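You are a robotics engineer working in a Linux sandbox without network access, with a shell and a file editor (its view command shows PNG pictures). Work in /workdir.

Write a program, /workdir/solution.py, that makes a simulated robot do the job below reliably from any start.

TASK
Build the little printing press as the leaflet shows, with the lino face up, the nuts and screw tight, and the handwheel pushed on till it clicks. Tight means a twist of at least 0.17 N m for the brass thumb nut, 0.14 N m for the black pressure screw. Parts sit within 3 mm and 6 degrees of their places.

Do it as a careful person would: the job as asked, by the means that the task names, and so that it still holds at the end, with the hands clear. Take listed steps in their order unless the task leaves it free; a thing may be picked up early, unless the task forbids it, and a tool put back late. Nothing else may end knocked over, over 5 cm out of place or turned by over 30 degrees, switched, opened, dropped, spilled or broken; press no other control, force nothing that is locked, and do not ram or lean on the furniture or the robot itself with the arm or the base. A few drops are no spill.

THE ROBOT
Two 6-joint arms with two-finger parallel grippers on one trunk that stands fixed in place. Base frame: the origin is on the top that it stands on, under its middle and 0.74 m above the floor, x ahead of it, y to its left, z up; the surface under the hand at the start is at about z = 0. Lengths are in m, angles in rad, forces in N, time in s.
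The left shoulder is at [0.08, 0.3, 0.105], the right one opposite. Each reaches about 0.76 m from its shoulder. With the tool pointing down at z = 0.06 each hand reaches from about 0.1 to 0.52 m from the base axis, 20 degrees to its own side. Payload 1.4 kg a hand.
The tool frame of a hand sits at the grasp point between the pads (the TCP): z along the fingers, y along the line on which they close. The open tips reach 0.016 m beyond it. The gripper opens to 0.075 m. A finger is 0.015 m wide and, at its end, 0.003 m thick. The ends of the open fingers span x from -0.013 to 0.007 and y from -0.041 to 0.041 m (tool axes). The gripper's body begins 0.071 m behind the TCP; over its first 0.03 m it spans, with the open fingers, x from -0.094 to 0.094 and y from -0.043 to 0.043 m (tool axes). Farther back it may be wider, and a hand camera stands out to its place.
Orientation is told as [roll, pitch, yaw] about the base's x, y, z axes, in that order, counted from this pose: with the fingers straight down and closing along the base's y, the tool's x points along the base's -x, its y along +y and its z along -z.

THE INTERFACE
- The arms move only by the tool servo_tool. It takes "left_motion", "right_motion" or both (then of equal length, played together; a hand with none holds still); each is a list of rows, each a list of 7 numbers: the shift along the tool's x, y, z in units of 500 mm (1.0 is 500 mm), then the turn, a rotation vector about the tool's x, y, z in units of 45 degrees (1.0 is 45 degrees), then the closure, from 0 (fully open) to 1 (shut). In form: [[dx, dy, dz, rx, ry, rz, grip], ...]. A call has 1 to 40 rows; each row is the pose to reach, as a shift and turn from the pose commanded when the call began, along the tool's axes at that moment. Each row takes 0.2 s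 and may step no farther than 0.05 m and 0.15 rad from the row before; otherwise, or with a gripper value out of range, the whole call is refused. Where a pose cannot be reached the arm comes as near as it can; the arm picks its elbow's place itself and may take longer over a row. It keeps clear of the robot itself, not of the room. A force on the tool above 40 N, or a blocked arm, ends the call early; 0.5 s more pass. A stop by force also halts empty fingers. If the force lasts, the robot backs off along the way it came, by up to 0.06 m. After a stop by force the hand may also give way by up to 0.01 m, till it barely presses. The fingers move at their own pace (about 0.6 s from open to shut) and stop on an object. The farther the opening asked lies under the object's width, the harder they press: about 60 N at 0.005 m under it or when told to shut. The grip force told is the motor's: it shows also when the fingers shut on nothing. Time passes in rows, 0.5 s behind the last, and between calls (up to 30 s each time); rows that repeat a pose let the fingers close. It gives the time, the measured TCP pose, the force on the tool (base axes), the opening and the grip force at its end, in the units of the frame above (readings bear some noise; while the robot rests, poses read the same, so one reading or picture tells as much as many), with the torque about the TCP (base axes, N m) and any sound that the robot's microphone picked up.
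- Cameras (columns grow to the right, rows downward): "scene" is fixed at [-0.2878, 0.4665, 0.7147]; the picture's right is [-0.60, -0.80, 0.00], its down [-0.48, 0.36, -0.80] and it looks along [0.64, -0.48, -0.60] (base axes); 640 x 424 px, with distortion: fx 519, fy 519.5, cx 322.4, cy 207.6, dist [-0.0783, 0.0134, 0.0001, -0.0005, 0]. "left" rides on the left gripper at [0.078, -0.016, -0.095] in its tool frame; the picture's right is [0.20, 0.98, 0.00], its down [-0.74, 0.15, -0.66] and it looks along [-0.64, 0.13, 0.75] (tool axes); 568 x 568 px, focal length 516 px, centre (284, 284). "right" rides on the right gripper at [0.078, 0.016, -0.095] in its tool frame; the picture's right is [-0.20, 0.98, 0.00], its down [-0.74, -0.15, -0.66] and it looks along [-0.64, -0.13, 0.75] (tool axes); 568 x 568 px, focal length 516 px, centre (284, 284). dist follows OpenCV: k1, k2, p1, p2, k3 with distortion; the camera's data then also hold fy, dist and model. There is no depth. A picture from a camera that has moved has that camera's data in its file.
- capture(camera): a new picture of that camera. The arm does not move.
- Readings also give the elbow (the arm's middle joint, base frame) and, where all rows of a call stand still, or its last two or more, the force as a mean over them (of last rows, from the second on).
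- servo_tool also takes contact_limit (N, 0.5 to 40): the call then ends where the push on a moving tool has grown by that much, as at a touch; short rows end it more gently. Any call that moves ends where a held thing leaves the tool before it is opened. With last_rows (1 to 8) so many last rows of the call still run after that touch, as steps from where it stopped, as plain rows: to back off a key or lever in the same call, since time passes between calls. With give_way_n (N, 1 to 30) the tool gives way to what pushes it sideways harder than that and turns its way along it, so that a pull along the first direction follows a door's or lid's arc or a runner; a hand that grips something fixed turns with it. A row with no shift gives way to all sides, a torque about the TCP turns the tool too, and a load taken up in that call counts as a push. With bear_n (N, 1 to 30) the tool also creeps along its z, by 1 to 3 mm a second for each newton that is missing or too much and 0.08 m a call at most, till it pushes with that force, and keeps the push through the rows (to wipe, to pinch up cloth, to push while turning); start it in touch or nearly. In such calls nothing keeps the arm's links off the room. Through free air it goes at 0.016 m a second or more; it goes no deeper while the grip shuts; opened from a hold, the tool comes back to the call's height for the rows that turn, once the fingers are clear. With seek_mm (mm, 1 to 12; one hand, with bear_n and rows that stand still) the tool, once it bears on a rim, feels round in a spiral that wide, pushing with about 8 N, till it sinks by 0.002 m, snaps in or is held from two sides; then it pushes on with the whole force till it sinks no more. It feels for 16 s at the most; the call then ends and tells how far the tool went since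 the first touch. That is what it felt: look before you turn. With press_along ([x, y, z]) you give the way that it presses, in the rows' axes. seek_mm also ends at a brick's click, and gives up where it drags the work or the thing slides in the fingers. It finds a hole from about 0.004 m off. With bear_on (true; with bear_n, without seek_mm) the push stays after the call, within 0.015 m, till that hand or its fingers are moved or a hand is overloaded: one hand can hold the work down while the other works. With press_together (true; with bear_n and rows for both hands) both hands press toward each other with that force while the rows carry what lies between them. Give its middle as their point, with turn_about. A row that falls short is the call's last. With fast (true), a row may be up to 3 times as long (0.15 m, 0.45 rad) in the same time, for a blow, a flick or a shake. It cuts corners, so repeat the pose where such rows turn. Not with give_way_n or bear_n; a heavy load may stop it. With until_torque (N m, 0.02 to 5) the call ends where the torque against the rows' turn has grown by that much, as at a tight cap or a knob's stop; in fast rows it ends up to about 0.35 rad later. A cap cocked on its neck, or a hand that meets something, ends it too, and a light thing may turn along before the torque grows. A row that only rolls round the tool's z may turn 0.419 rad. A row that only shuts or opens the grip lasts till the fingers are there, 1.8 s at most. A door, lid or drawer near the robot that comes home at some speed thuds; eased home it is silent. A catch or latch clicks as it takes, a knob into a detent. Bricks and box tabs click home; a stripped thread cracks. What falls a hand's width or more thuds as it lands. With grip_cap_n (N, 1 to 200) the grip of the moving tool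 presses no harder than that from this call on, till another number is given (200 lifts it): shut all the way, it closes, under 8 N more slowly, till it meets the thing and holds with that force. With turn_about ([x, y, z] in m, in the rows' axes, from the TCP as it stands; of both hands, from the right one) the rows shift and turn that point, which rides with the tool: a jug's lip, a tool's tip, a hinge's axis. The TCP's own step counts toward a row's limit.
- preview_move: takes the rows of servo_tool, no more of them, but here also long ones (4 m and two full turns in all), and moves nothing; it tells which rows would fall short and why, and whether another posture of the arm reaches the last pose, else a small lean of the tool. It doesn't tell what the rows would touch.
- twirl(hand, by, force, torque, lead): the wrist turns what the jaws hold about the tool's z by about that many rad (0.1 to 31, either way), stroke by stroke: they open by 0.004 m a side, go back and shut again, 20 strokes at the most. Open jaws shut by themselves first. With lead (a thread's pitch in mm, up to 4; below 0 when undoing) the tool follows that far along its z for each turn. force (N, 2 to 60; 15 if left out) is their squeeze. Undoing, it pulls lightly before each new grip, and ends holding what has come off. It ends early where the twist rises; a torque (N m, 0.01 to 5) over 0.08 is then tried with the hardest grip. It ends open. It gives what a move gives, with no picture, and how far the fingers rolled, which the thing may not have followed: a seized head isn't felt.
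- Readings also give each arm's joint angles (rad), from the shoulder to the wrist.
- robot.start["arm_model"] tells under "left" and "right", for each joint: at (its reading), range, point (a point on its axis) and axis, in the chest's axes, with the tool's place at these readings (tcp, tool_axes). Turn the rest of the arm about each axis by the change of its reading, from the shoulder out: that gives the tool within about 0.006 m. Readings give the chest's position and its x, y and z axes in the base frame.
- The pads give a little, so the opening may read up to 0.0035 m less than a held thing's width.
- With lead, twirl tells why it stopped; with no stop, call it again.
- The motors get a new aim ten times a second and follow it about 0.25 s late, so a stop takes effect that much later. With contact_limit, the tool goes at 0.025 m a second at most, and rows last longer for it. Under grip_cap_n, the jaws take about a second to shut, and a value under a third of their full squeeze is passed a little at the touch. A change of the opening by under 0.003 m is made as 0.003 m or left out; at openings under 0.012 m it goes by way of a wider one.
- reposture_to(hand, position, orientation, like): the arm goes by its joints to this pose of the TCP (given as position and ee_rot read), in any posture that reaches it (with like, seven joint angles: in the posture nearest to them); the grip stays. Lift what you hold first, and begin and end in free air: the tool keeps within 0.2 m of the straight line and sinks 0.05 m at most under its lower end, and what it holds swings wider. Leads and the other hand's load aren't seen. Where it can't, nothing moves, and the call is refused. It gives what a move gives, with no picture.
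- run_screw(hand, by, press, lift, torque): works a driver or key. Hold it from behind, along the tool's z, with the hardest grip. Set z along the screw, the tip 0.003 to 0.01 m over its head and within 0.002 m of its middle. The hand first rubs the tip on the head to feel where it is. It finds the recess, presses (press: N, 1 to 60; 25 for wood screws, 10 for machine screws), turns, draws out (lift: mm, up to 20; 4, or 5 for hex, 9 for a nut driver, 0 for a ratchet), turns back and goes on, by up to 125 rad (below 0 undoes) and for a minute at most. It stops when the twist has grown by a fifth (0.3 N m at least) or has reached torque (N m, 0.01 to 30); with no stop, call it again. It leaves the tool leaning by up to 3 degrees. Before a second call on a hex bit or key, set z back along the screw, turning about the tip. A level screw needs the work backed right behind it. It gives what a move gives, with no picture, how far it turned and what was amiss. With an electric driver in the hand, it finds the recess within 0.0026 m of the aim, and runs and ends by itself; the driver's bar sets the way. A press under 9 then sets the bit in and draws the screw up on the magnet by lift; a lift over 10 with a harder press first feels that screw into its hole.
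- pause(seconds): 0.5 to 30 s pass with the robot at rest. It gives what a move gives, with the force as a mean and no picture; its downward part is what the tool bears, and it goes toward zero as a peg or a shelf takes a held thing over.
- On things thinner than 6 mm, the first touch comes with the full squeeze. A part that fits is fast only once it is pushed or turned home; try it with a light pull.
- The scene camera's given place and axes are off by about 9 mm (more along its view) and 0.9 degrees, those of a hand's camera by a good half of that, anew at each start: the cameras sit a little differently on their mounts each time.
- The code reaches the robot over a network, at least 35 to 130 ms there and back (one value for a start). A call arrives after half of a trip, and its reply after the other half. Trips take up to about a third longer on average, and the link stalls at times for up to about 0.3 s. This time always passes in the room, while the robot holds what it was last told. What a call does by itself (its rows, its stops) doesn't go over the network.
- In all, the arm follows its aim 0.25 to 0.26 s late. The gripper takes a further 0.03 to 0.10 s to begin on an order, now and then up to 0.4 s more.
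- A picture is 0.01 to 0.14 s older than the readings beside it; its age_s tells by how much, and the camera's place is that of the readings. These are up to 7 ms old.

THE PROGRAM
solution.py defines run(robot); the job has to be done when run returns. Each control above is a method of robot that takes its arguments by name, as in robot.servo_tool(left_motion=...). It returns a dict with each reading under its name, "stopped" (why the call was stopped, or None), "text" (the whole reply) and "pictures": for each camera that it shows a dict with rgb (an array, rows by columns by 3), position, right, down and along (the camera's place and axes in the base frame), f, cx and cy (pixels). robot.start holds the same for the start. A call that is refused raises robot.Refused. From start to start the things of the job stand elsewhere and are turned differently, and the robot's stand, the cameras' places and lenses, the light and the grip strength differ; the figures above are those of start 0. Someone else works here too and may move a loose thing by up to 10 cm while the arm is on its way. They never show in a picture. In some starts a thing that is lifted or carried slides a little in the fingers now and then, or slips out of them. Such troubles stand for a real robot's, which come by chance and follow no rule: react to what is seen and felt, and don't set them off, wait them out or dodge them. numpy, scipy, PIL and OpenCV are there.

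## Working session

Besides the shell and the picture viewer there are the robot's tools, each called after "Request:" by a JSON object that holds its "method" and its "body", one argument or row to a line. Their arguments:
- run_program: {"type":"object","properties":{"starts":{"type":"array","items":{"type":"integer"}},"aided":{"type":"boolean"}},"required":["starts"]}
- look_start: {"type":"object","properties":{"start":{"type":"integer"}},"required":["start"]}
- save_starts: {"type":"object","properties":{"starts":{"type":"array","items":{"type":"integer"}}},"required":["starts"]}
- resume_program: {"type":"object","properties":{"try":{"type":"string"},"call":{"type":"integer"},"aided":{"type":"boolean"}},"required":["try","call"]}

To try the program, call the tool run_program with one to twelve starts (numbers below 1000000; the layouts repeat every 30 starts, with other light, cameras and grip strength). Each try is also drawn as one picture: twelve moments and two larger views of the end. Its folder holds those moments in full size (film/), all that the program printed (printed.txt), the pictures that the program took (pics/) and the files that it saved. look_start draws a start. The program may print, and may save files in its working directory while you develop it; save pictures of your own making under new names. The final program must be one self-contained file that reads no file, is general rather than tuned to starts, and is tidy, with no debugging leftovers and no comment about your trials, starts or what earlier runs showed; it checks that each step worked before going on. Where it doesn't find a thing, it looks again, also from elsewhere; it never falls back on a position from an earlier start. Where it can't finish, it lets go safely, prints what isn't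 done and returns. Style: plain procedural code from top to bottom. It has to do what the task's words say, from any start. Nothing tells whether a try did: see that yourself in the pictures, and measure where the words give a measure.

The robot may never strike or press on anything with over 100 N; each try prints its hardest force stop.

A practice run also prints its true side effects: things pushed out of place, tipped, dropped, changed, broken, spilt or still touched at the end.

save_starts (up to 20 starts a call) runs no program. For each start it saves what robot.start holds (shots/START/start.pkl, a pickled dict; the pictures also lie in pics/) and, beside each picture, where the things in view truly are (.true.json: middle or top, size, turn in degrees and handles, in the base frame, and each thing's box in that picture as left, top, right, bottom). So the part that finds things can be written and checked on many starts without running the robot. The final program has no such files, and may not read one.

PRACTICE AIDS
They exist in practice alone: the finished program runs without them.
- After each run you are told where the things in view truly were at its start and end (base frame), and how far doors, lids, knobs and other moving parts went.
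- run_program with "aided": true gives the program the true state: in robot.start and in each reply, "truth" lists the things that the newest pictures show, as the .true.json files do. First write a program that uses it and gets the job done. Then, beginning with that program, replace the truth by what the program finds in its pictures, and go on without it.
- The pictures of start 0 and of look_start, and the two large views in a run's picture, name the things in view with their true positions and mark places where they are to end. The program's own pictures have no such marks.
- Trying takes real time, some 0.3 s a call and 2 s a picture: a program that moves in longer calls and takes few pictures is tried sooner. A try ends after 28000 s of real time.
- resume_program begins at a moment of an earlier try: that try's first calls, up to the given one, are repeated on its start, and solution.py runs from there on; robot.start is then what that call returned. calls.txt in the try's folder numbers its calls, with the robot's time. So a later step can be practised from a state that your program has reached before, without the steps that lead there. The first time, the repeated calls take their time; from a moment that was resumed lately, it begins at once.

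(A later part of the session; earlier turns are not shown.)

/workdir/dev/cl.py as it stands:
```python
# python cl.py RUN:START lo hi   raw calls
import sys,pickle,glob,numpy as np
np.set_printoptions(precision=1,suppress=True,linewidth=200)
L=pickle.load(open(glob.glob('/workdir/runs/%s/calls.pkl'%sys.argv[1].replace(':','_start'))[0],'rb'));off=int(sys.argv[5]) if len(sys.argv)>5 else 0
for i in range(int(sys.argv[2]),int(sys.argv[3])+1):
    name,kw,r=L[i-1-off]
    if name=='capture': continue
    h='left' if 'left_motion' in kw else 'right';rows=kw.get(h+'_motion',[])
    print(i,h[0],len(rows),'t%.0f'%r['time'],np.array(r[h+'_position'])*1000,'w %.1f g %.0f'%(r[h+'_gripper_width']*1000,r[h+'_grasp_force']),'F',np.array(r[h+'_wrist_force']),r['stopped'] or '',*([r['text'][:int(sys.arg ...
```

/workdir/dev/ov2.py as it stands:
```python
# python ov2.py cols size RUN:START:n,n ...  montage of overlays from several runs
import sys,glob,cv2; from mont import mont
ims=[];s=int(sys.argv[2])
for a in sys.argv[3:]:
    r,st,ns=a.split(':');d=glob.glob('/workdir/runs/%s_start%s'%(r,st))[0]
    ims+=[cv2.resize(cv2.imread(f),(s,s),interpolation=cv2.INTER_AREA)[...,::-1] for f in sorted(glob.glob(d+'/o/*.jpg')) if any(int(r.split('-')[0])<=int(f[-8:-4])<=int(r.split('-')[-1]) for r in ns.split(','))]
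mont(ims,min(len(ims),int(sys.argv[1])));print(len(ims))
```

```bash
cd /workdir/dev; W=170 ./lg 030:34 805 900 ; echo; W=170 ./lg 030:48 932 990
```

```text
805 seat nut True 0.84/1.00/0.93 [18.1 -40.7 132.5 0.1 0 0] 
805 checkpoint s11 sim 2062 real 2615
808 examine screw 1.24 0.83/1.00/0.78 [123.7 161.4 26.3 -4.7 -69.2 -3.2]
808 plan screw left cost 1.4 w 30 [5.7 -0 47.1 -0 -135 0] 0
811 refit True 0.89/1.00/0.74 [123.3 164.6 26.8 -1.2 -67.4 -0.9]
812 glide [0.7 -0.1 0.1]
813 refit True 0.74/1.00/0.75 [124.4 164.2 26.2 -1 -67.6 -0.7]
814 press [-0 0 -0.1] F [0.2 -0.2 -0.6]
815 fingers 0 -> 29.2
817 held 0.55 [4.9 0.5 47.3 0.5 -134 -0.4]
819 glide [0.1 -0.2 -1.2]
823 measure False 0.63/0.83:0.89 0.48/0.89:0.80 [-2.8 -5.7 152.6 -0.2 1.5 60.8] grasp [9.9 1.1 48.5]
824 glide [0.5 -1 -0.5]
828 measure False 0.52/0.91:0.90 0.49/0.90:0.62 [-1.5 -6.1 156.3 -3.8 5.9 60.1] grasp [9.9 1.3 47.7]
829 glide [-0.1 0.9 -0.7]
833 measure False 0.56/0.77:0.81 0.52/0.86:0.71 [3 3 147.3 1.2 -2.2 60.4] grasp [10 1.7 53.4]
834 glide [0.3 -0.9 -0.7]
838 measure False 0.70/0.81:0.86 0.48/0.97:0.83 [1.4 -1.4 163.8 -0.6 -0.3 59.9] grasp [10 2.4 43.9]
839 glide [-0.2 -1 0]
841 measure False 0.67/0.84:0.88 0.52/0.89:0.81 [2 -0.1 140.5 0.7 -0.5 60] grasp [10.1 2.5 42.4]
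842 glide [1 0 -0.7]
846 measure False 0.67/0.84:0.86 0.57/0.96:0.72 [1.9 0.6 138.5 0.3 -0.8 60.1] grasp [10 2.7 42.4]
847 glide [-0.9 0.4 -0.2]
851 measure False 0.66/0.82:0.84 0.56/0.89:0.79 [-2.1 -1.6 138 -1.9 3.7 59.9] grasp [9.9 2.3 44.3]
852 glide [-0.5 0.3 0.5]
856 measure False 0.66/0.82:0.87 0.55/0.92:0.77 [1.1 2.5 140 1.3 -2.2 60.2] grasp [10 2.3 44]
857 glide [0.2 0.6 -0.1]
858 press [1 2.3 -5.2] F [2.4 -0.2 1.2]
858 tap 1.8 [0 0.1 -0] [1.2 3.6 3]
859 press [-0.3 2.2 -4.3] F [-5.8 2.4 -2.3]
859 sunk [0.3 4.9 -5.5]
876 seat screw True 0.34/0.82/0.00 [0.6 0.2 126.2 -0.1 -0.1 0] [0.8 0.2 0.5]
876 turning right lean 35 span 120
881 refit False 0.42/0.83/0.02 [0.6 0.2 126.2 -0.1 -0.1 0]
883 PRINT the screw is not seen between the fingers
884 register failed 0.56 0.00/0.01/0.00
897 PRINT the screw is not seen in its place
900 examine screw 0.00 0.00/0.00/0.00 [30.8 -25.8 36.2 -75.9 -66.4 -79.7]
900 examine screw 0.00 0.47/1.00/0.51 [-9.6 98.7 42.1 63.1 -73.5 71.4]

932 seat nut True 0.95/1.00/0.92 [18.3 -41.2 132.2 -0 0.1 -0] 
932 checkpoint s11 sim 2410 real 3065
934 examine screw 1.44 0.99/1.00/0.93 [107.2 179.5 12.8 8.1 -40.1 39.4]
934 plan screw left cost 1.3 w 30 [0.4 0 42.2 -0 -142.5 -0] 0
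937 refit True 0.98/1.00/0.93 [106.6 177.5 9.3 5.1 -36 39]
938 glide [-1.6 3.5 0.3]
939 refit True 1.00/1.00/0.92 [105.6 176.6 7.5 5.2 -33.9 39.3]
940 press [0.4 -0.2 0] F [4.1 0.2 1.6]
941 fingers 0 -> 31.0
943 held 0.94 [1.1 0.3 43 0.2 -142.1 0.2]
945 glide [0.2 -1.2 -0.3]
949 measure False 0.94/0.91:0.81 0.45/0.83:0.70 [1.5 -1.7 153.9 0.7 2.1 75.6] grasp [1.1 0.6 42.7]
950 glide [1.2 -0.9 -1]
954 measure True 0.94/0.88:0.80 0.69/0.82:0.78 [1.2 0.3 152.8 2.5 -0.3 75.2] grasp [1.1 0.6 43]
955 glide [-0.7 -0.3 0.4]
957 measure True 0.93/0.89:0.77 0.70/0.75:0.80 [0.7 0.3 136.2 1 -1.7 75] grasp [1.4 0.5 46.5]
958 glide [-1.3 0.4 1.1]
959 press [0.2 2.7 -7.7] F [0.2 0.5 0]
959 tap 1.8 [0.1 0.1 -0] [-0 4.1 0.8]
960 press [0.6 0.9 -1.8] F [2 -0.6 2.3]
960 sunk [0.5 3.6 -2.8]
964 seat screw True 0.46/0.81/0.31 [0 -0.4 125.4 0.4 0.1 0.1] [-0.1 -0.2 0.5]
964 turning left lean 35 span 120
968 refit False 0.43/0.83/0.31 [0 -0.4 125.4 0.4 0.1 0.1]
970 PRINT the screw is not seen between the fingers
985 PRINT the screw is not seen in its place
987 examine screw 0.00 0.00/0.00/0.00 [43.5 31 -10 -103.4 -46.8 -94.9]
987 examine screw 0.00 0.34/0.64/0.24 [-41.6 -1.7 22 -3.1 -92.2 -3.5]
987 examine screw 0.00 0.00/0.00/0.00 [98.3 73.9 12.8 28.6 -86 29.8]
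987 examine screw 0.00 0.00/0.00/0.00 [26.3 -27.1 36.5 -80.2 -55.3 -86.6]
989 examine screw 0.00 0.00/0.00/0.00 [38.9 46.4 8.9 52.2 -75.9 50.8]
989 examine screw 0.00 0.29/0.43/0.79 [27 87 3.1 66.8 -73 56.5]
989 examine screw 0.00 0.00/0.00/0.00 [18.1 -44.1 6.2 -79.3 -59.9 -76.4]
```

```bash
cd /workdir/dev; python ov2.py 6 260 030:34:811-881
```

```text
21
```

View /workdir/pics/a.png

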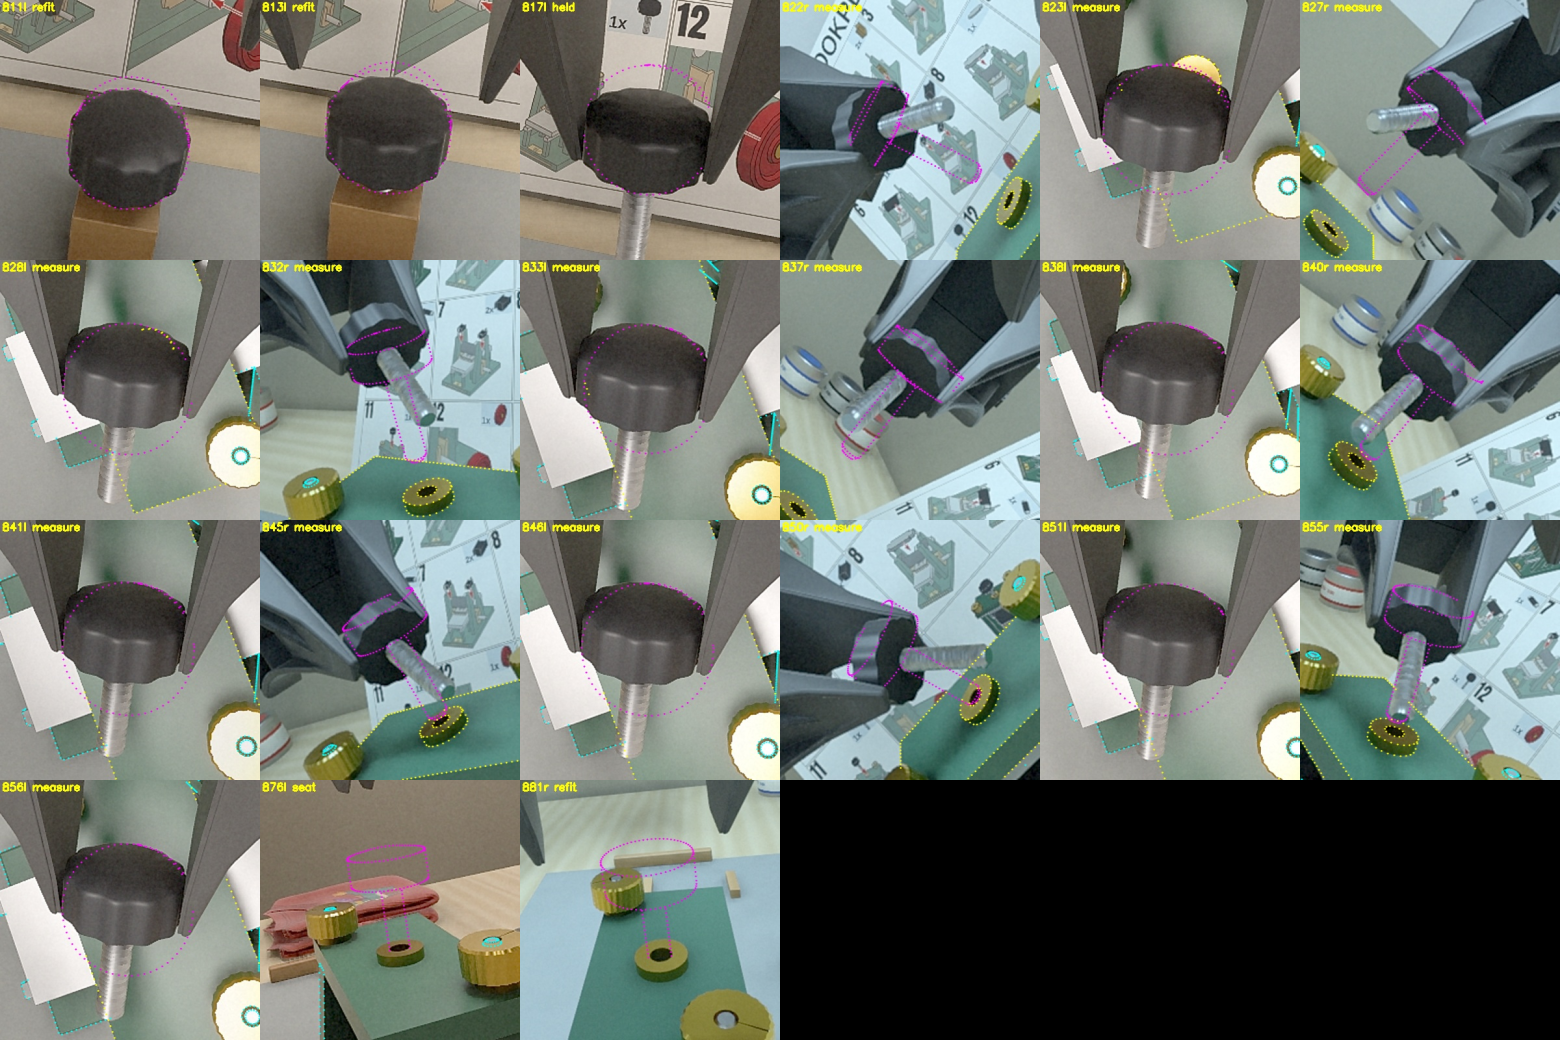

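```bash
cd /workdir/dev; python ov2.py 6 260 030:48:934-968
```

```text
12
```

View /workdir/pics/a.png

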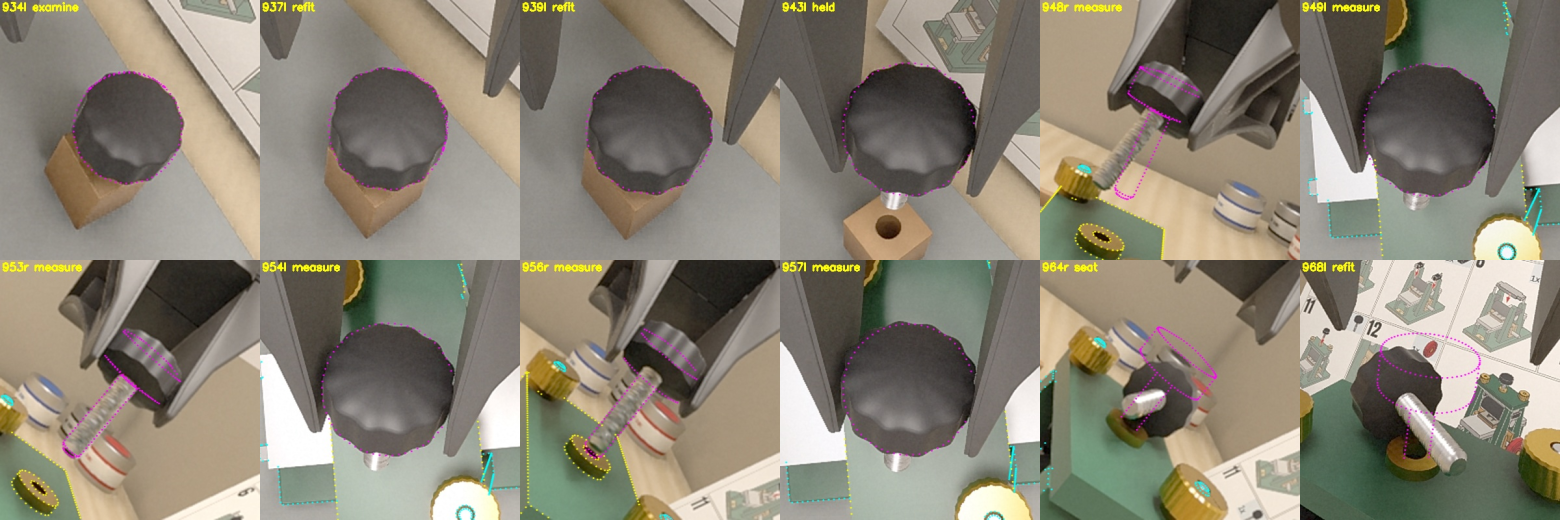

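```bash
cd /workdir/dev; W=200 ./lg 030:45 1204 1420
```

```text
1204 seat screw True 0.93/0.77/0.88 [-0.1 -0.2 118.3 0.4 0.3 -0.2] [-0.8 0.3 -0]
1204 checkpoint s12 sim 3374 real 4330
1207 examine handwheel 1.31 0.85/1.00/0.93 [-57.4 -307.6 29.8 -1 3.5 0]
1207 plan handwheel right cost 0.6 w 56 [0 -7.2 9.1 -123.4 -123.4 -8.1] 0
1210 refit True 0.84/0.98/0.93 [-58.4 -306.1 28.9 -0.4 3.5 0.1]
1211 glide [0.5 -0.6 0.6]
1212 refit True 0.90/0.95/0.94 [-57.7 -305.6 29.1 -0.4 3.5 0.1]
1213 press [0.5 -0.5 -0] F [-0.1 -0.4 -0.4]
1214 fingers 0 -> 55.2
1216 held 0.88 [0.1 -7.1 8.2 -123.2 -123.3 -8]
1218 glide [-2.1 -1.9 -1.7]
1222 measure True 0.92/0.91:0.92 0.96/0.65:0.82 [-0.4 -96.2 33.8 0.6 -29 -0.6] grasp [0.2 -7.1 8.3]
1223 glide [-0.2 -1.4 -1.1]
1225 measure True 0.89/0.91:0.94 0.97/0.68:0.79 [-0.4 -95.6 34.9 -0.3 -30.4 0.1] grasp [0.2 -7.3 8]
1226 glide [-1.8 -0.3 -0.7]
1228 measure True 0.81/0.58:0.70 0.97/0.63:0.77 [-1.9 -81.9 36 -0.3 -30 0] grasp [0.2 -7 8.6]
1229 glide [0.1 -0.4 0.6]
1231 measure True 0.84/0.52:0.65 0.94/0.64:0.78 [0.3 -80.7 36.4 0.3 -30.2 0.4] grasp [0.3 -6.8 8.8]
1232 glide [0.6 -0.3 0.3]
1233 press [-2.3 6.8 0.6] F [-0.6 -0.3 -1.4]
1233 tap 1.8 [-0.1 0 -0.1] [-3 -2.4 0.6]
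1234 press [-1 1.1 -1.4] F [-0.6 -0.3 -1.8]
1234 sunk [-2.4 2.2 -1.1]
1234 poke left 0 [3.3 51.4 145.8] [0.1 -0.5 -0.8]
1235 fingers 0 -> 0.0
1238 glide [0.4 1 -3.6]
1240 glide [-0.6 -0.2 2.2]
1254 STOPPED stopped in row 6 (right hand): the arm was blocked; the commanded pose is now the measured one
1256 STOPPED stopped in row 13 (right hand): the arm was blocked; the commanded pose is now the measured one
1260 glide [2.5 8.7 1.1]
1264 measure False 0.73/0.42:0.70 0.00/0.00:0.88 [1.4 -75.6 36.9 -4.3 -30.9 -1] grasp [0.5 -6.6 8.6]
1265 glide [-1 5.2 1]
1269 measure True 0.85/0.77:0.64 0.84/0.14:0.86 [-1.3 -75.2 39 0.4 -30 1.8] grasp [0.1 -6.5 8.5]
1270 glide [-0.3 3.8 1.3]
1274 register failed 0.59 0.50/0.12/0.00
1274 measure True 0.89/0.87:0.70 0.97/0.40:0.60 [0.2 -77.5 36.3 2 -29.9 -0.3] grasp [0.2 -6.5 8.6]
1275 glide [0.5 3.1 2.7]
1276 press [-2.1 9.8 4.5] F [2.8 -1.7 -0.9]
1276 tap 1.8 [-0 0 -0] [-2.8 0.8 4.8]
1277 glide [-1 4.6 2.1]
1279 measure True 0.81/0.87:0.85 0.95/0.43:0.67 [-1.8 -75.6 38.3 1.9 -29.1 1] grasp [0.2 -6.5 8.5]
1280 glide [-0 4.3 3.1]
1282 measure True 0.89/0.87:0.82 0.93/0.46:0.67 [0.3 -77.3 39.5 1.5 -30.3 0.2] grasp [0.2 -6.4 8.6]
1283 glide [-0.4 3.9 2.1]
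1285 measure True 0.89/0.87:0.82 0.95/0.44:0.64 [-0.3 -76.6 37.4 2.1 -29.9 0.4] grasp [0.2 -6.4 8.7]
1286 glide [0.3 3.5 2.6]
1287 press [-1.5 8.2 5.4] F [-2.6 -0.3 -1.3]
1287 tap 1.8 [-0.1 0 0] [-2.2 -0.9 5.8]
1288 glide [-1.2 4.9 3.4]
1290 measure True 0.89/0.87:0.87 0.93/0.47:0.72 [-1.9 -76.2 40.8 1.3 -30.7 0.3] grasp [0.2 -6.4 8.6]
1291 glide [0.2 4 2.8]
1293 measure True 0.91/0.87:0.82 0.94/0.46:0.74 [0.1 -77 39.2 1.7 -30.3 0.1] grasp [0.2 -6.4 8.8]
1294 glide [0.9 4.5 3.1]
1296 measure True 0.77/0.86:0.85 0.94/0.46:0.73 [0.6 -76.1 39.4 1.8 -30.3 0.7] grasp [0.2 -6.4 8.6]
1297 glide [0.4 3.3 2.4]
1299 register failed 0.53 0.14/0.12/0.00
1299 measure True 0.87/0.87:0.77 0.97/0.46:0.72 [0.4 -76.9 38.2 1.7 -30.4 0.4] grasp [0.2 -6.4 8.5]
1300 glide [-0.3 4.3 3.1]
1301 press [-2.6 9.8 5.1] F [-3.6 -0.7 -0.5]
1301 tap 1.8 [0 -0 -0] [-3.3 0.8 5.4]
1302 PRINT the handwheel does not go in
1306 advance short 51.5 F [0.7 0.5 2.1]
1312 examine handwheel 0.00 0.31/1.00/0.28 [-145.1 103.9 76.4 4.6 -14.4 34.8]
1316 examine handwheel 0.00 0.33/1.00/0.18 [-145.1 103.9 76.4 4.6 -14.4 34.8]
1320 examine handwheel 1.17 0.76/1.00/0.87 [-134.3 81.8 35 8.6 -0.1 -142.5]
1324 examine handwheel 1.35 0.89/1.00/0.94 [-145.1 104.8 29.8 0.9 -0.2 35.2]
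1324 plan handwheel right cost 1.2 w 56 [0 -6 13 127.3 127.3 -0] 0
1328 refit True 0.92/1.00/1.00 [-145.7 104.7 30.7 0.8 -0.2 35.3]
1329 glide [0.6 1.1 4.3]
1330 refit True 0.95/1.00/0.99 [-145.5 104.5 30.9 0.9 -0.2 35.2]
1331 press [0.4 0.5 2.5] F [-1.1 0 -0.7]
1332 fingers 0 -> 53.5
1334 held 0.85 [-0 -6 15.7 127.1 127.2 1.1]
1337 glide [1.7 4.1 -4.3]
1342 measure False 0.77/0.50:0.83 0.00/0.00:0.69 [2.1 -92 29.8 0.9 15.8 -0.4] grasp [-0 -5.4 16.7]
1343 glide [0.6 3.7 -2.8]
1347 measure False 0.81/0.39:0.80 0.00/0.00:0.74 [0.2 -90.1 33.9 1.3 15.5 -0.2] grasp [-0 -5.3 16.8]
1348 glide [-0.8 3.9 -0.1]
1352 measure False 0.83/0.36:0.81 0.00/0.00:0.90 [-1.4 -90.4 38.1 1.1 15.5 -0.3] grasp [-0 -5.5 16.7]
1353 glide [0.9 3.7 1.6]
1357 measure False 0.81/0.39:0.84 0.00/0.00:0.83 [1.1 -90 35.1 1.3 14.8 0.1] grasp [-0 -5.5 16.6]
1358 glide [0.2 2.7 1.2]
1362 measure True 0.42/0.17:0.79 0.93/0.31:0.94 [-0.2 -77.5 39.3 0.2 15.3 0.8] grasp [-0.1 -5.5 15.8]
1363 glide [0.3 4.3 1.4]
1367 measure True 0.58/0.21:0.79 0.98/0.25:0.80 [0.5 -76.5 38 2 15 0.5] grasp [-0.2 -5.6 16]
1368 glide [-0.5 3.5 0.8]
1369 press [0.4 9.2 3.2] F [1.2 0.7 -0.1]
1369 tap 1.8 [-0 0 0.1] [0 0.6 3.6]
1370 press [0.2 2.7 1.6] F [1.5 0.4 0.5]
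1370 sunk [0.4 4 3.6]
1371 PRINT the fingertips do not get at the bridge
1375 advance short 45.2 F [-0.7 0 1.1]
1381 examine handwheel 0.00 0.27/1.00/0.00 [-142.2 102.1 68.1 2.4 -1.9 32.3]
1385 examine handwheel 0.00 0.29/1.00/0.38 [-142.2 102.1 68.1 2.4 -1.9 32.3]
1388 examine handwheel 1.41 0.94/1.00/0.95 [-158 131.7 2.5 -89.1 0.7 -0.7]
1391 examine handwheel 1.34 0.88/1.00/0.92 [-160.3 129.2 16.7 90.4 5.1 4]
1391 plan handwheel right cost 2.2 w 56 [6.2 -17.7 6.1 -96.4 -63.7 -6.3] 0
1395 refit True 0.77/0.94/0.97 [-160.3 128.6 3.1 -6.8 125.1 -123.9]
1396 glide [-1.3 1.9 4.8]
1397 refit True 0.88/1.00/0.96 [-159.3 128 3.1 -6.6 125.1 -123.7]
1399 press [0.5 2.5 5.2] F [-0.2 0 -0.1]
1400 PRINT the fingers do not get round the handwheel
1403 examine handwheel 1.35 0.89/1.00/0.92 [-158.9 128.4 16.7 90.4 2.7 1.5]
1403 plan handwheel right cost 2.3 w 56 [-2.2 -17.7 8.4 -92.8 -105.7 -62] 0
1407 refit True 0.82/0.91/0.95 [-158.8 128.4 2.6 -3.5 126.8 -125.4]
1408 glide [-0.5 1.3 2.8]
1409 refit True 0.84/1.00/0.94 [-159.2 128.4 2.9 -3.4 126.9 -125.2]
1410 press [-0.5 1.9 2.6] F [0.9 -0.3 -0.6]
1411 fingers 0 -> 54.9
1413 held 0.91 [-1.9 -20.1 6.8 -93.2 -105.7 -61.8]
1414 PRINT a move was refused: row 22 steps farther than a row can; nothing moved
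1419 advance short 7.7 F [1.1 -1.2 9.4]
```

```bash
cd /workdir/dev; python cl.py 030:45 1232 1262 | cut -c1-200; echo; python cl.py 030:47 975 1000| cut -c1-200;  python cl.py 030:46 1025 1048| cut -c1-200; for s in 34 35 46 47 48 49 51 52; do echo $s; grep -A40 "checkpoint s12" ../runs/030_start$s/log.txt | grep -E "tap|sunk|SOUND|poke" | cut -c1-150; done
```

```text
1232 r 16 t3439 [ 376.9 -216.2   56.2] w 55.2 g 52 F [ 0.7  0.7 -0.3] 
1233 r 17 t3443 [ 373.6 -203.4   56.4] w 55.2 g 52 F [-0.6 -0.3 -1.4] 
1234 r 17 t3447 [ 373.8 -198.2   55. ] w 55.2 g 52 F [-0.6 -0.3 -1.8] 
1235 l 3 t3450 [ 266.9 -109.5   56.8] w 0.0 g 36 F [ 0.1 -0.3  2.1] 
1236 l 22 t3455 [388.8 -70.7 193.7] w 0.0 g 36 F [-1.4  0.1 -1.1] 
1238 l 19 t3460 [391.9 -66.  158.3] w 0.0 g 36 F [ 1.  -0.2 -0.1] 
1240 l 17 t3465 [392.  -69.4 148.3] w 0.0 g 36 F [-0.4  0.8 -1.2] 
1242 l 9 t3468 [392.3 -70.9 142.3] w 0.0 g 36 F [1.4 1.4 4.9] 
1243 l 24 t3473 [391.7 -70.6 136. ] w 0.0 g 36 F [-2.7  9.8 19.7] 
1244 l 5 t3475 [390.6 -69.9 132.2] w 0.0 g 36 F [ 0.   9.5 22.7] 
1245 r 9 t3477 [ 372.6 -190.    58.3] w 55.2 g 52 F [-0.7 -4.9 -0.8] 
1246 r 8 t3480 [ 372.2 -185.5   59.1] w 55.2 g 52 F [ -1.9 -10.8   1. ] 
1247 r 7 t3482 [ 371.9 -182.8   59.5] w 55.2 g 52 F [ -3.3 -14.9  -0.1] 
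1248 r 6 t3483 [ 372.2 -181.8   59.5] w 55.2 g 52 F [ -3.1 -16.7   0.4] 
1249 r 6 t3485 [ 372.3 -180.5   60.1] w 55.2 g 52 F [ -1.5 -20.7   1.8] 
1250 r 6 t3487 [ 372.5 -179.4   60.2] w 55.2 g 52 F [ -4.1 -24.9   0.5] 
1251 r 6 t3489 [ 372.7 -178.4   60.4] w 55.2 g 52 F [ -3.9 -26.5   1.6] 
1252 r 6 t3491 [ 372.6 -176.2   60.9] w 55.2 g 52 F [ -1.4 -30.3   1.2] 
1253 r 6 t3492 [ 373.  -174.9   61.1] w 55.2 g 52 F [ -3.2 -32.    1.9] 
1254 r 6 t3494 [ 370.5 -183.1   55.5] w 55.2 g 52 F [-1.5 -1.3  1.4] stopped in row 6 (right hand): the arm was blocked; the commanded pose is now the measured one
1255 r 24 t3500 [ 370.9 -176.6   59. ] w 55.2 g 52 F [ -1. -19.   1.] 
1256 r 18 t3503 [ 368.2 -182.7   54.3] w 55.2 g 52 F [-2.  -0.3  0.1] stopped in row 13 (right hand): the arm was blocked; the commanded pose is now the measured one
1257 r 4 t3504 [ 370.4 -182.1   54.5] w 55.2 g 52 F [-3.7 -1.7  0.5] 
1258 l 7 t3506 [411.6 -68.1 256.8] w 0.0 g 36 F [-2.3  0.5 -2.8] 
1259 l 7 t3508 [398.7 -12.2 410. ] w 0.0 g 36 F [-2.3  0.6 -6. ] 
1260 r 19 t3513 [ 378.2 -207.    57.1] w 55.2 g 52 F [ 0.8 -0.8 -0.9] 
1261 l 3 t3514 [398.9 -11.7 410.1] w 74.8 g 0 F [-3.2 -0.8 -3.5] 
1262 l 21 t3520 [ 282.4 -141.6  191.2] w 74.8 g 0 F [1.  0.4 3.2] 

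975 r 16 t2486 [373.5 -67.4  55.5] w 53.9 g 58 F [-0.3  0.3 -0.2] 
976 r 17 t2490 [371.3 -58.5  55.7] w 53.9 g 57 F [-0.6 -2.2 -2.3] 
977 r 18 t2494 [370.8 -55.7  55. ] w 53.8 g 57 F [-3.6 -3.1 -0.5] 
978 l 3 t2497 [267.3   3.2 158.9] w 0.0 g 40 F [ 0.7 -0.3  1.6] 
979 l 24 t2502 [381.8  67.1 201.9] w 0.0 g 41 F [-6.8  2.5 -6. ] 
981 l 18 t2508 [383.9  69.1 171.3] w 0.0 g 41 F [-2.4  1.1 -2.2] 
983 l 17 t2512 [383.1  69.2 159.5] w 0.0 g 41 F [-2.4  1.1 -0.7] 
985 l 8 t2515 [379.8  67.6 155.9] w 0.0 g 41 F [0.8 1.1 5.4] 
986 l 23 t2520 [377.1  65.9 148.3] w 0.0 g 41 F [ 0.7  9.5 22. ] 
987 r 10 t2523 [370.7 -53.5  56.2] w 53.8 g 58 F [ 1.5 -7.5 -0.1] 
988 r 7 t2525 [370.4 -52.4  56.6] w 53.8 g 58 F [ 0.8 -9.6 -2.4] 
989 r 7 t2527 [370.4 -51.3  57. ] w 53.8 g 58 F [  0.3 -14.6  -2.4] 
990 r 7 t2529 [370.4 -50.   57.2] w 53.8 g 58 F [ -1.4 -18.3  -1.9] 
991 r 7 t2531 [370.  -48.9  57.5] w 53.8 g 58 F [ -0.1 -21.5  -3.7] 
992 r 7 t2533 [369.8 -47.4  58.1] w 53.8 g 58 F [ -0.4 -24.2  -4.9] 
993 r 7 t2535 [369.3 -44.2  59.1] w 53.8 g 57 F [  0.7 -28.3  -3.9] 
994 r 7 t2537 [369.3 -42.5  59.2] w 53.8 g 58 F [ -2.4 -33.6  -3.3] 
995 r 7 t2538 [369.6 -52.1  55.9] w 53.8 g 58 F [-1.3 -2.9 -0.6] stopped in row 5 (right hand): the force on the tool passed its limit at 40 N (the readings are from after the stop); the commanded pos
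996 r 24 t2543 [369.6 -45.3  57.8] w 53.8 g 57 F [ -0.1 -16.3   0. ] 
997 r 24 t2549 [367.2 -37.   60.4] w 53.8 g 58 F [ -0.1 -25.1  -5. ] 
998 r 3 t2550 [367.1 -36.6  60.6] w 53.8 g 58 F [  2.2 -25.8  -5.1] 
999 r 24 t2555 [367.3 -39.6  57.7] w 53.8 g 58 F [ -4.5 -21.6  -2.2] 
1000 r 24 t2561 [367.9 -43.3  55.1] w 53.8 g 57 F [-11.5 -18.    2.3] 
1026 r 16 t2570 [ 381.  -118.2   41. ] w 53.6 g 52 F [0.3 0.4 0.1] 
1027 r 17 t2574 [ 380.4 -110.4   42.6] w 53.6 g 52 F [-2.3 -0.8 -1.8] 
1028 r 16 t2578 [ 380.4 -105.2   43.1] w 53.6 g 52 F [ 0.7 -1.4 -1.3] 
1029 r 17 t2582 [ 379.8 -103.3   42.5] w 53.6 g 52 F [ 0.4 -0.3  0.7] 
1030 l 3 t2585 [248.7 -54.1 130. ] w 0.0 g 40 F [-0.3  0.1  1.9] 
1031 l 9 t2587 [379.6  11.1 215.4] w 0.0 g 40 F [-5.4  3.5 -5.2] 
1033 l 19 t2592 [383.6  13.3 180.1] w 0.0 g 40 F [-2.6  2.5 -2.6] 
1035 l 17 t2597 [381.4  12.8 165.5] w 0.0 g 40 F [-3.3  2.4 -3.9] 
1037 l 7 t2600 [380.3  11.  164.6] w 0.0 g 40 F [0.5 1.4 4.4] 
1038 l 21 t2605 [377.9   7.8 159.4] w 0.0 g 39 F [-1.4  8.7 20.3] 
1039 r 8 t2607 [ 380.  -100.9   43.1] w 53.6 g 52 F [-1.  -6.1 -1.1] 
1040 r 6 t2609 [ 379.8 -100.    43.4] w 53.6 g 52 F [ 0.3 -9.3 -0.8] 
1041 r 6 t2610 [379.7 -99.   43.7] w 53.6 g 52 F [ -2.7 -11.7  -0.8] 
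1042 r 6 t2612 [379.5 -98.2  43.9] w 53.6 g 52 F [ -1.1 -16.2  -1.2] 
1043 r 6 t2614 [379.5 -96.7  44.3] w 53.6 g 52 F [ -3.3 -17.7  -2.1] 
1044 r 21 t2619 [ 379.2 -101.1   42.6] w 53.6 g 52 F [-0.4 -2.4 -0.4] 
1045 l 5 t2620 [380.3  10.8 165.1] w 0.0 g 39 F [1.2 1.2 2.3] 
1046 l 5 t2622 [379.6  12.8 213.4] w 0.0 g 39 F [-3.   3.6 -3.4] 
1047 r 1 t2623 [ 379.7 -101.5   42.3] w 53.6 g 52 F [ 2.2  0.9 -0.2] 
1048 r 3 t2624 [ 379.7 -101.7   42.3] w 62.8 g 0 F [ 2.1 -0.1  0.2] 
34
1292 tap 1.8 [ 0.   0.  -0.1] [-0.4 -6.3  0.5]
1293 sunk [-0.6  0.6  0.4]
1293 poke left 0 [ -0.2  50.9 146.9] [ 0.3 -0.5 -0.8]
1307 SOUND ['heard: snap']
35
1049 tap 1.8 [-0.1  0.  -0. ] [-1.4 -7.2  1. ]
1050 tap 4 [-0.1  0.  -0. ] [-1.9 -2.1  1.1]
1051 sunk [-0.4 -1.6  0.5]
1051 poke left 0 [  1.3  51.  146.4] [ 0.2 -0.5 -0.8]
1066 SOUND ['heard: snap']
46
1027 tap 1.8 [ 0.   0.  -0.1] [-0.2 -7.2  0. ]
1028 tap 4 [ 0.   0.  -0.1] [-0.4 -2.1  0.6]
1029 sunk [-0.9 -0.1 -0.2]
1029 poke left 0 [  1.7  50.1 147.1] [ 0.2 -0.5 -0.8]
1043 SOUND ['heard: snap']
47
976 tap 1.8 [-0.1  0.   0. ] [-2.  -5.6  0.7]
977 sunk [-2.  -3.1 -0.2]
977 poke left 0 [  0.5  48.5 146.7] [ 0.2 -0.4 -0.9]
997 SOUND ['heard: snap']
48
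1282 tap 1.8 [-0. -0.  0.] [-2.2 -3.3  0.6]
1283 sunk [-1.4 -2.8 -0.1]
1283 poke left 0 [  0.2  48.  147. ] [ 0.2 -0.4 -0.9]
1302 SOUND ['heard: snap']
49
1138 tap 1.8 [0.1 0.  0. ] [ 1.3 -8.1  2.3]
1139 tap 4 [0.1 0.  0. ] [-0.3 -1.   1. ]
1140 sunk [-0.4 -0.1  0.2]
1140 poke left 0 [  0.4  49.8 147. ] [ 0.2 -0.5 -0.8]
1154 SOUND ['heard: snap']
51
1158 tap 1.8 [-0.  0.  0.] [-0.3 -6.6  0.2]
1159 tap 4 [-0.  0.  0.] [ 0.2 -5.3  0.7]
1160 sunk [-0.4  0.4  0.1]
1160 poke left 0 [  0.2  50.3 147.1] [ 0.3 -0.5 -0.8]
1175 SOUND ['heard: snap']
52
991 tap 1.8 [ 0.  0. -0.] [ 0.2 -7.2  0.2]
992 tap 4 [ 0.  0. -0.] [ 0.2 -2.5  0.6]
993 sunk [-0.7 -0.3  0.4]
993 poke left 0 [  1.1  49.6 147.3] [ 0.2 -0.4 -0.9]
1007 SOUND ['heard: snap']
```

```bash
cd /workdir/dev; python ov2.py 5 310 030:45:1221-1299; cat tr.py; python tr.py 030:45 handwheel 1216 1300
```

```text
28
# python tr.py RUN:START name lo hi [offset]  true pose of parts over calls
import sys,pickle,glob,numpy as np
L=pickle.load(open(glob.glob('/workdir/runs/%s/calls.pkl'%sys.argv[1].replace(':','_start'))[0],'rb'));last=None;off=int(sys.argv[5]) if len(sys.argv)>5 else 0
for i in range(int(sys.argv[3]),min(int(sys.argv[4]),len(L)+off)+1):
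    T=[(*(np.array(t['centre'])*1000).round(1).tolist(),t['yaw'],t['tilt']) for t in L[i-1-off][2].get('truth') or [] if sys.argv[2] in t['name'] and t['centre'][2]>float(sys.argv[6] if len(sys.argv)>6 else 0.1)]
    if T and T!=last: print(i,*[' '.join('%g'%v for v in t)+';' for t in T],end=' | ');last=T
print()
```

View /workdir/pics/a.png

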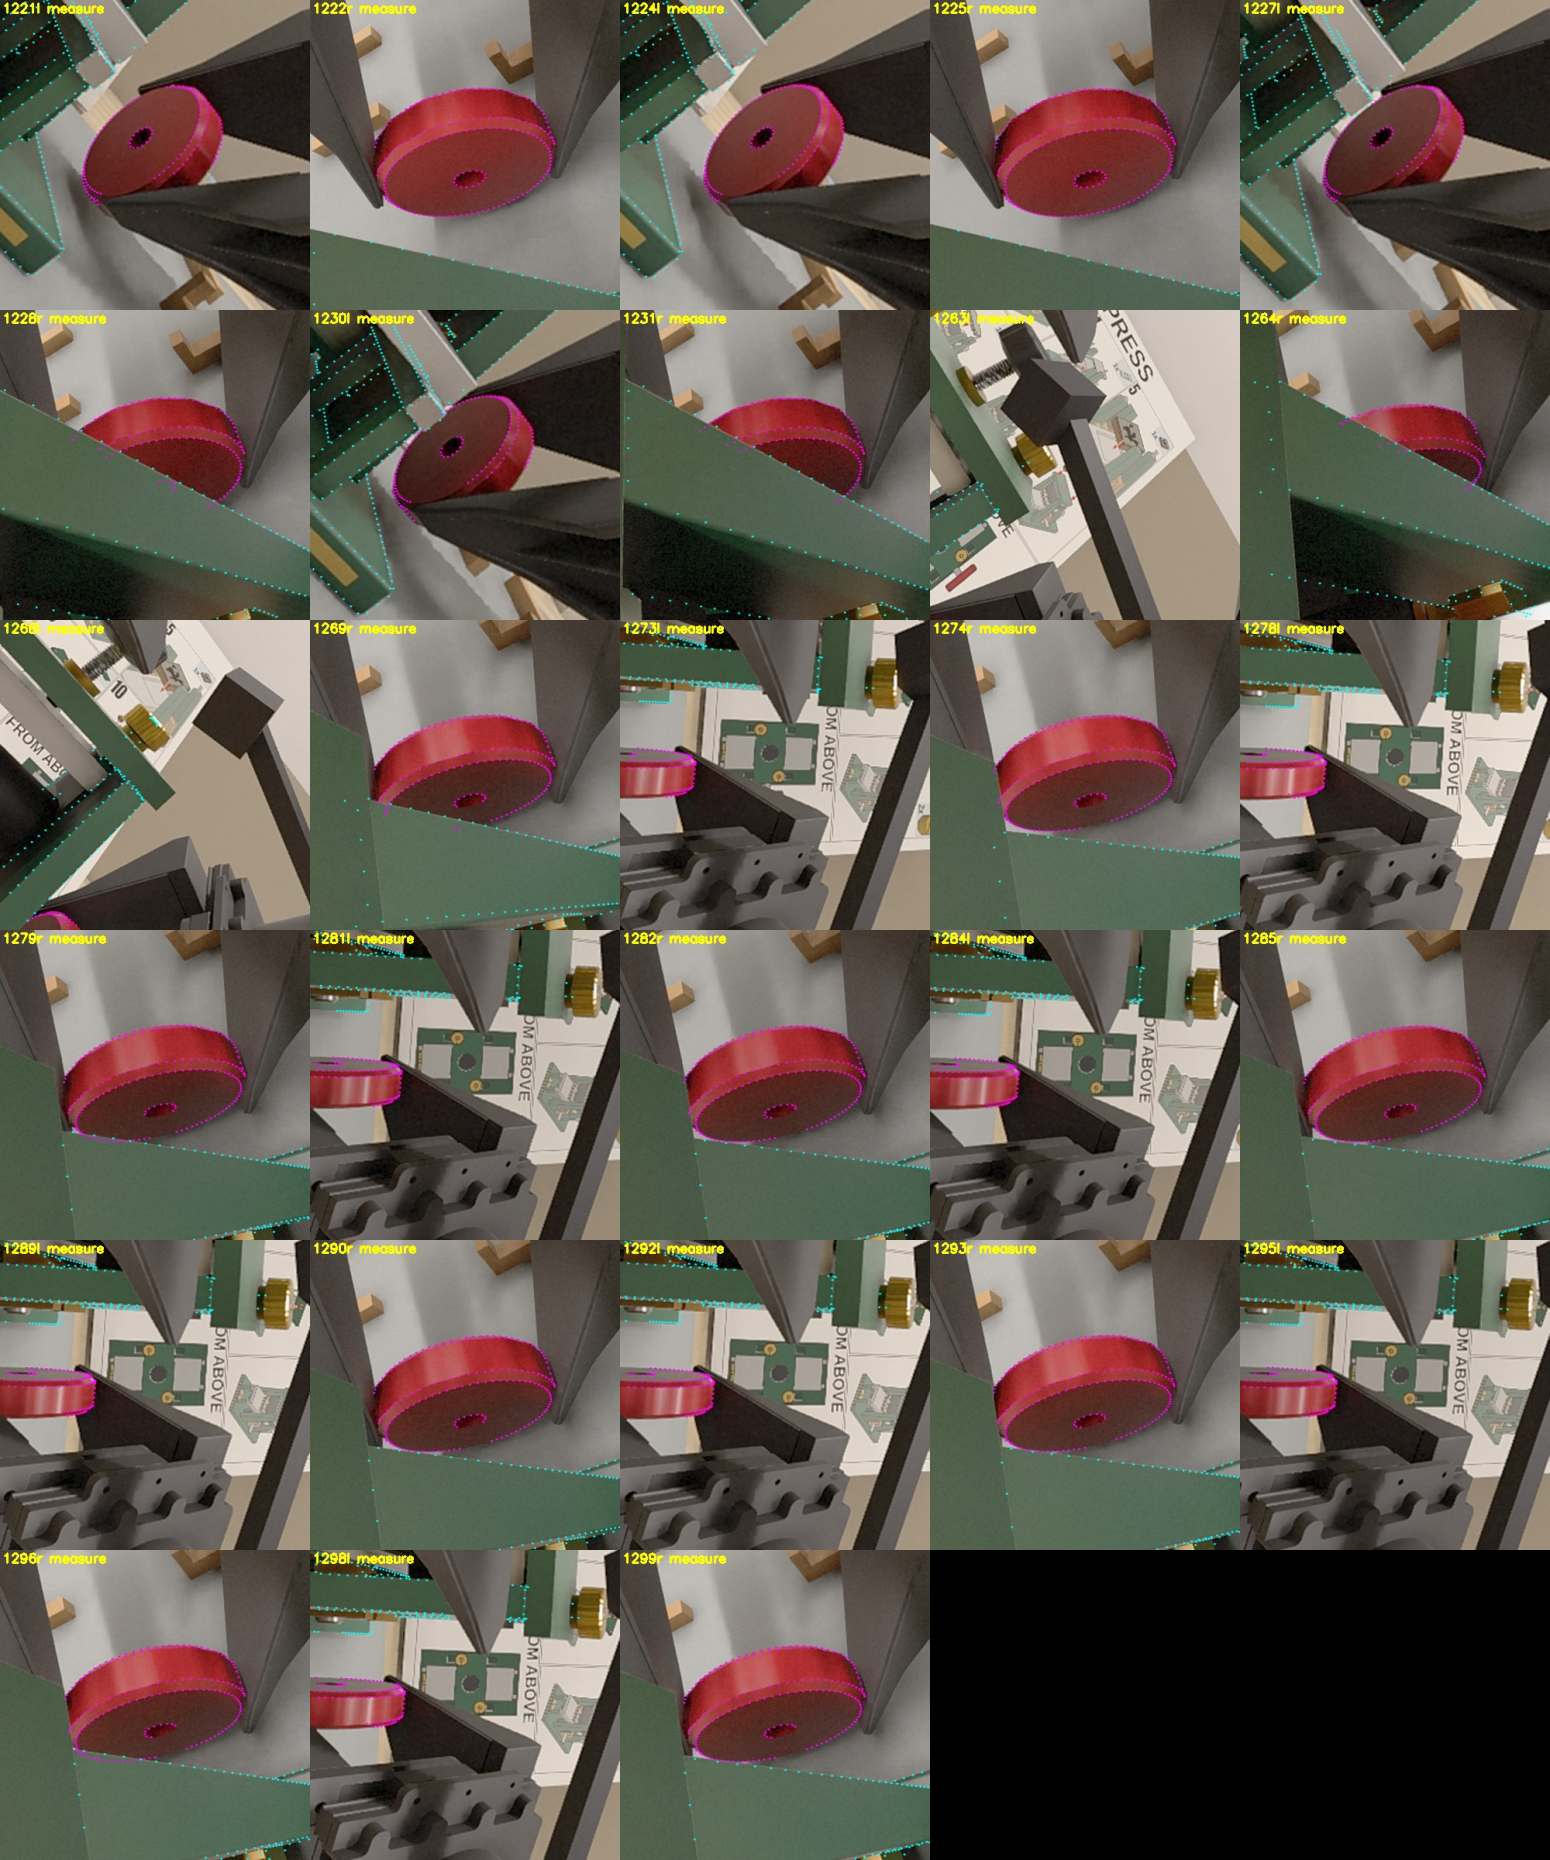

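```bash
cd /workdir/dev; python tr.py 030:45 "steel roller" 1 1624 0 0 | cut -c1-1500; W=200 ./lg 030:45 315 350;python ov2.py 6 260 030:45:315-350
```

```text
1 260 -337 26 157 90; | 107 260 -337 26 1 90; | 108 260 -337 26 156 90; | 109 260 -337 26 154 90; | 120 260 -337 26 147 90; | 121 260 -337 26 156 90; | 134 260 -337 26 151 90; | 135 260 -337 26 160 90; | 136 260 -337 26 157 90; | 137 260 -337 26 154 90; | 138 260 -337 26 158 90; | 139 260 -337 26 157 90; | 140 260 -337 26 158 90; | 141 260 -337 26 157 90; | 142 260 -337 26 156 90; | 143 260 -337 26 153 90; | 144 260 -337 26 161 90; | 145 260 -337 26 157 90; | 146 260 -337 26 158 90; | 147 260 -337 26 161 90; | 148 260 -337 26 157 90; | 152 260 -337 26 154 90; | 153 260 -337 26 150 90; | 154 260 -337 26 157 90; | 155 260 -337 26 153 90; | 156 260 -337 26 157 90; | 157 260 -337 26 153 90; | 158 260 -337 26 156 90; | 159 260 -337 26 157 90; | 160 260 -337 26 156 90; | 161 260 -337 26 154 90; | 162 260 -337 26 157 90; | 163 260 -337 26 156 90; | 164 260 -337 26 160 90; | 165 260 -337 26 162 90; | 166 260 -337 26 157 90; | 170 260 -337 26 152 90; | 171 260 -337 26 155 90; | 172 260 -337 26 171 90; | 173 260 -337 26 157 90; | 177 260 -337 26 153 90; | 178 260 -337 26 158 90; | 179 260 -337 26 157 90; | 180 260 -337 26 154 90; | 181 260 -337 26 160 90; | 182 260 -337 26 156 90; | 183 260 -337 26 155 90; | 184 260 -337 26 161 90; | 185 260 -337 26 156 90; | 186 260 -337 26 160 90; | 187 260 -337 26 163 90; | 188 260 -337 26 157 90; | 189 260 -337 26 155 90; | 190 260 -337 26 162 90; | 191 260 -337 26 155 90; | 197 260 -337 26 12 90; | 198 260 -337 26 156 90; | 199 260 -337 26 152 90;
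315 seat bearing True 0.87/0.76/0.99 [0.3 -41.7 22 -0.4 -0.1 -0.5] 
315 checkpoint s1 sim 960 real 1428
317 examine steel roller 1.24 0.74/0.99/0.85 [-121.9 -196.4 20.4 3.6 0.6 -179.9]
317 plan steel roller right cost 6.4 w 28 [0 4.3 1.5 -114.9 114.9 22.9] 0
320 refit True 0.89/0.68/0.74 [-122.3 -196.4 21.4 -3.6 0.7 179.8]
321 glide [-0.1 0.7 -0.2]
322 refit True 0.89/0.74/0.67 [-122.4 -194.9 21.5 3.6 -0.6 -179.9]
323 press [0.5 0 0.6] F [0.2 1.1 -0.7]
324 fingers 0 -> 27.7
326 held 0.85 [-0.1 4.4 2 -114.8 115.1 23]
329 glide [0.2 -1 -5.9]
333 measure True 0.83/0.73:0.85 0.63/0.83:0.88 [-0.2 0.1 161.1 -1 0.6 -0.2] grasp [-0.1 4.3 2.2]
334 glide [-1 -0.7 -3.7]
336 measure True 0.86/0.73:0.83 0.68/0.86:0.88 [-1 -1 162.5 -0.5 0.7 -0.1] grasp [-0 4.3 2.2]
337 glide [-1.3 -0.1 -1.4]
339 measure True 0.82/0.73:0.88 0.66/0.85:0.88 [-1.2 -0.3 164.9 -0.1 0.4 0.1] grasp [-0 4.2 2.2]
343 advance short 6.5 F [3.2 0.4 3.2]
343 sunk [0.3 -0.6 56.2]
347 seat steel roller True 0.86/0.52/0.59 [0 -0.2 36.2 -0.1 0 -0] 
347 checkpoint s2 sim 1031 real 1507
350 examine bed 1.55 0.98/1.00/1.00 [7.4 300 9 1.1 0.5 0.1]
350 plan bed right cost 4.2 w 58 [-67.1 -0 12.7 0 135 -0] 0
13
```

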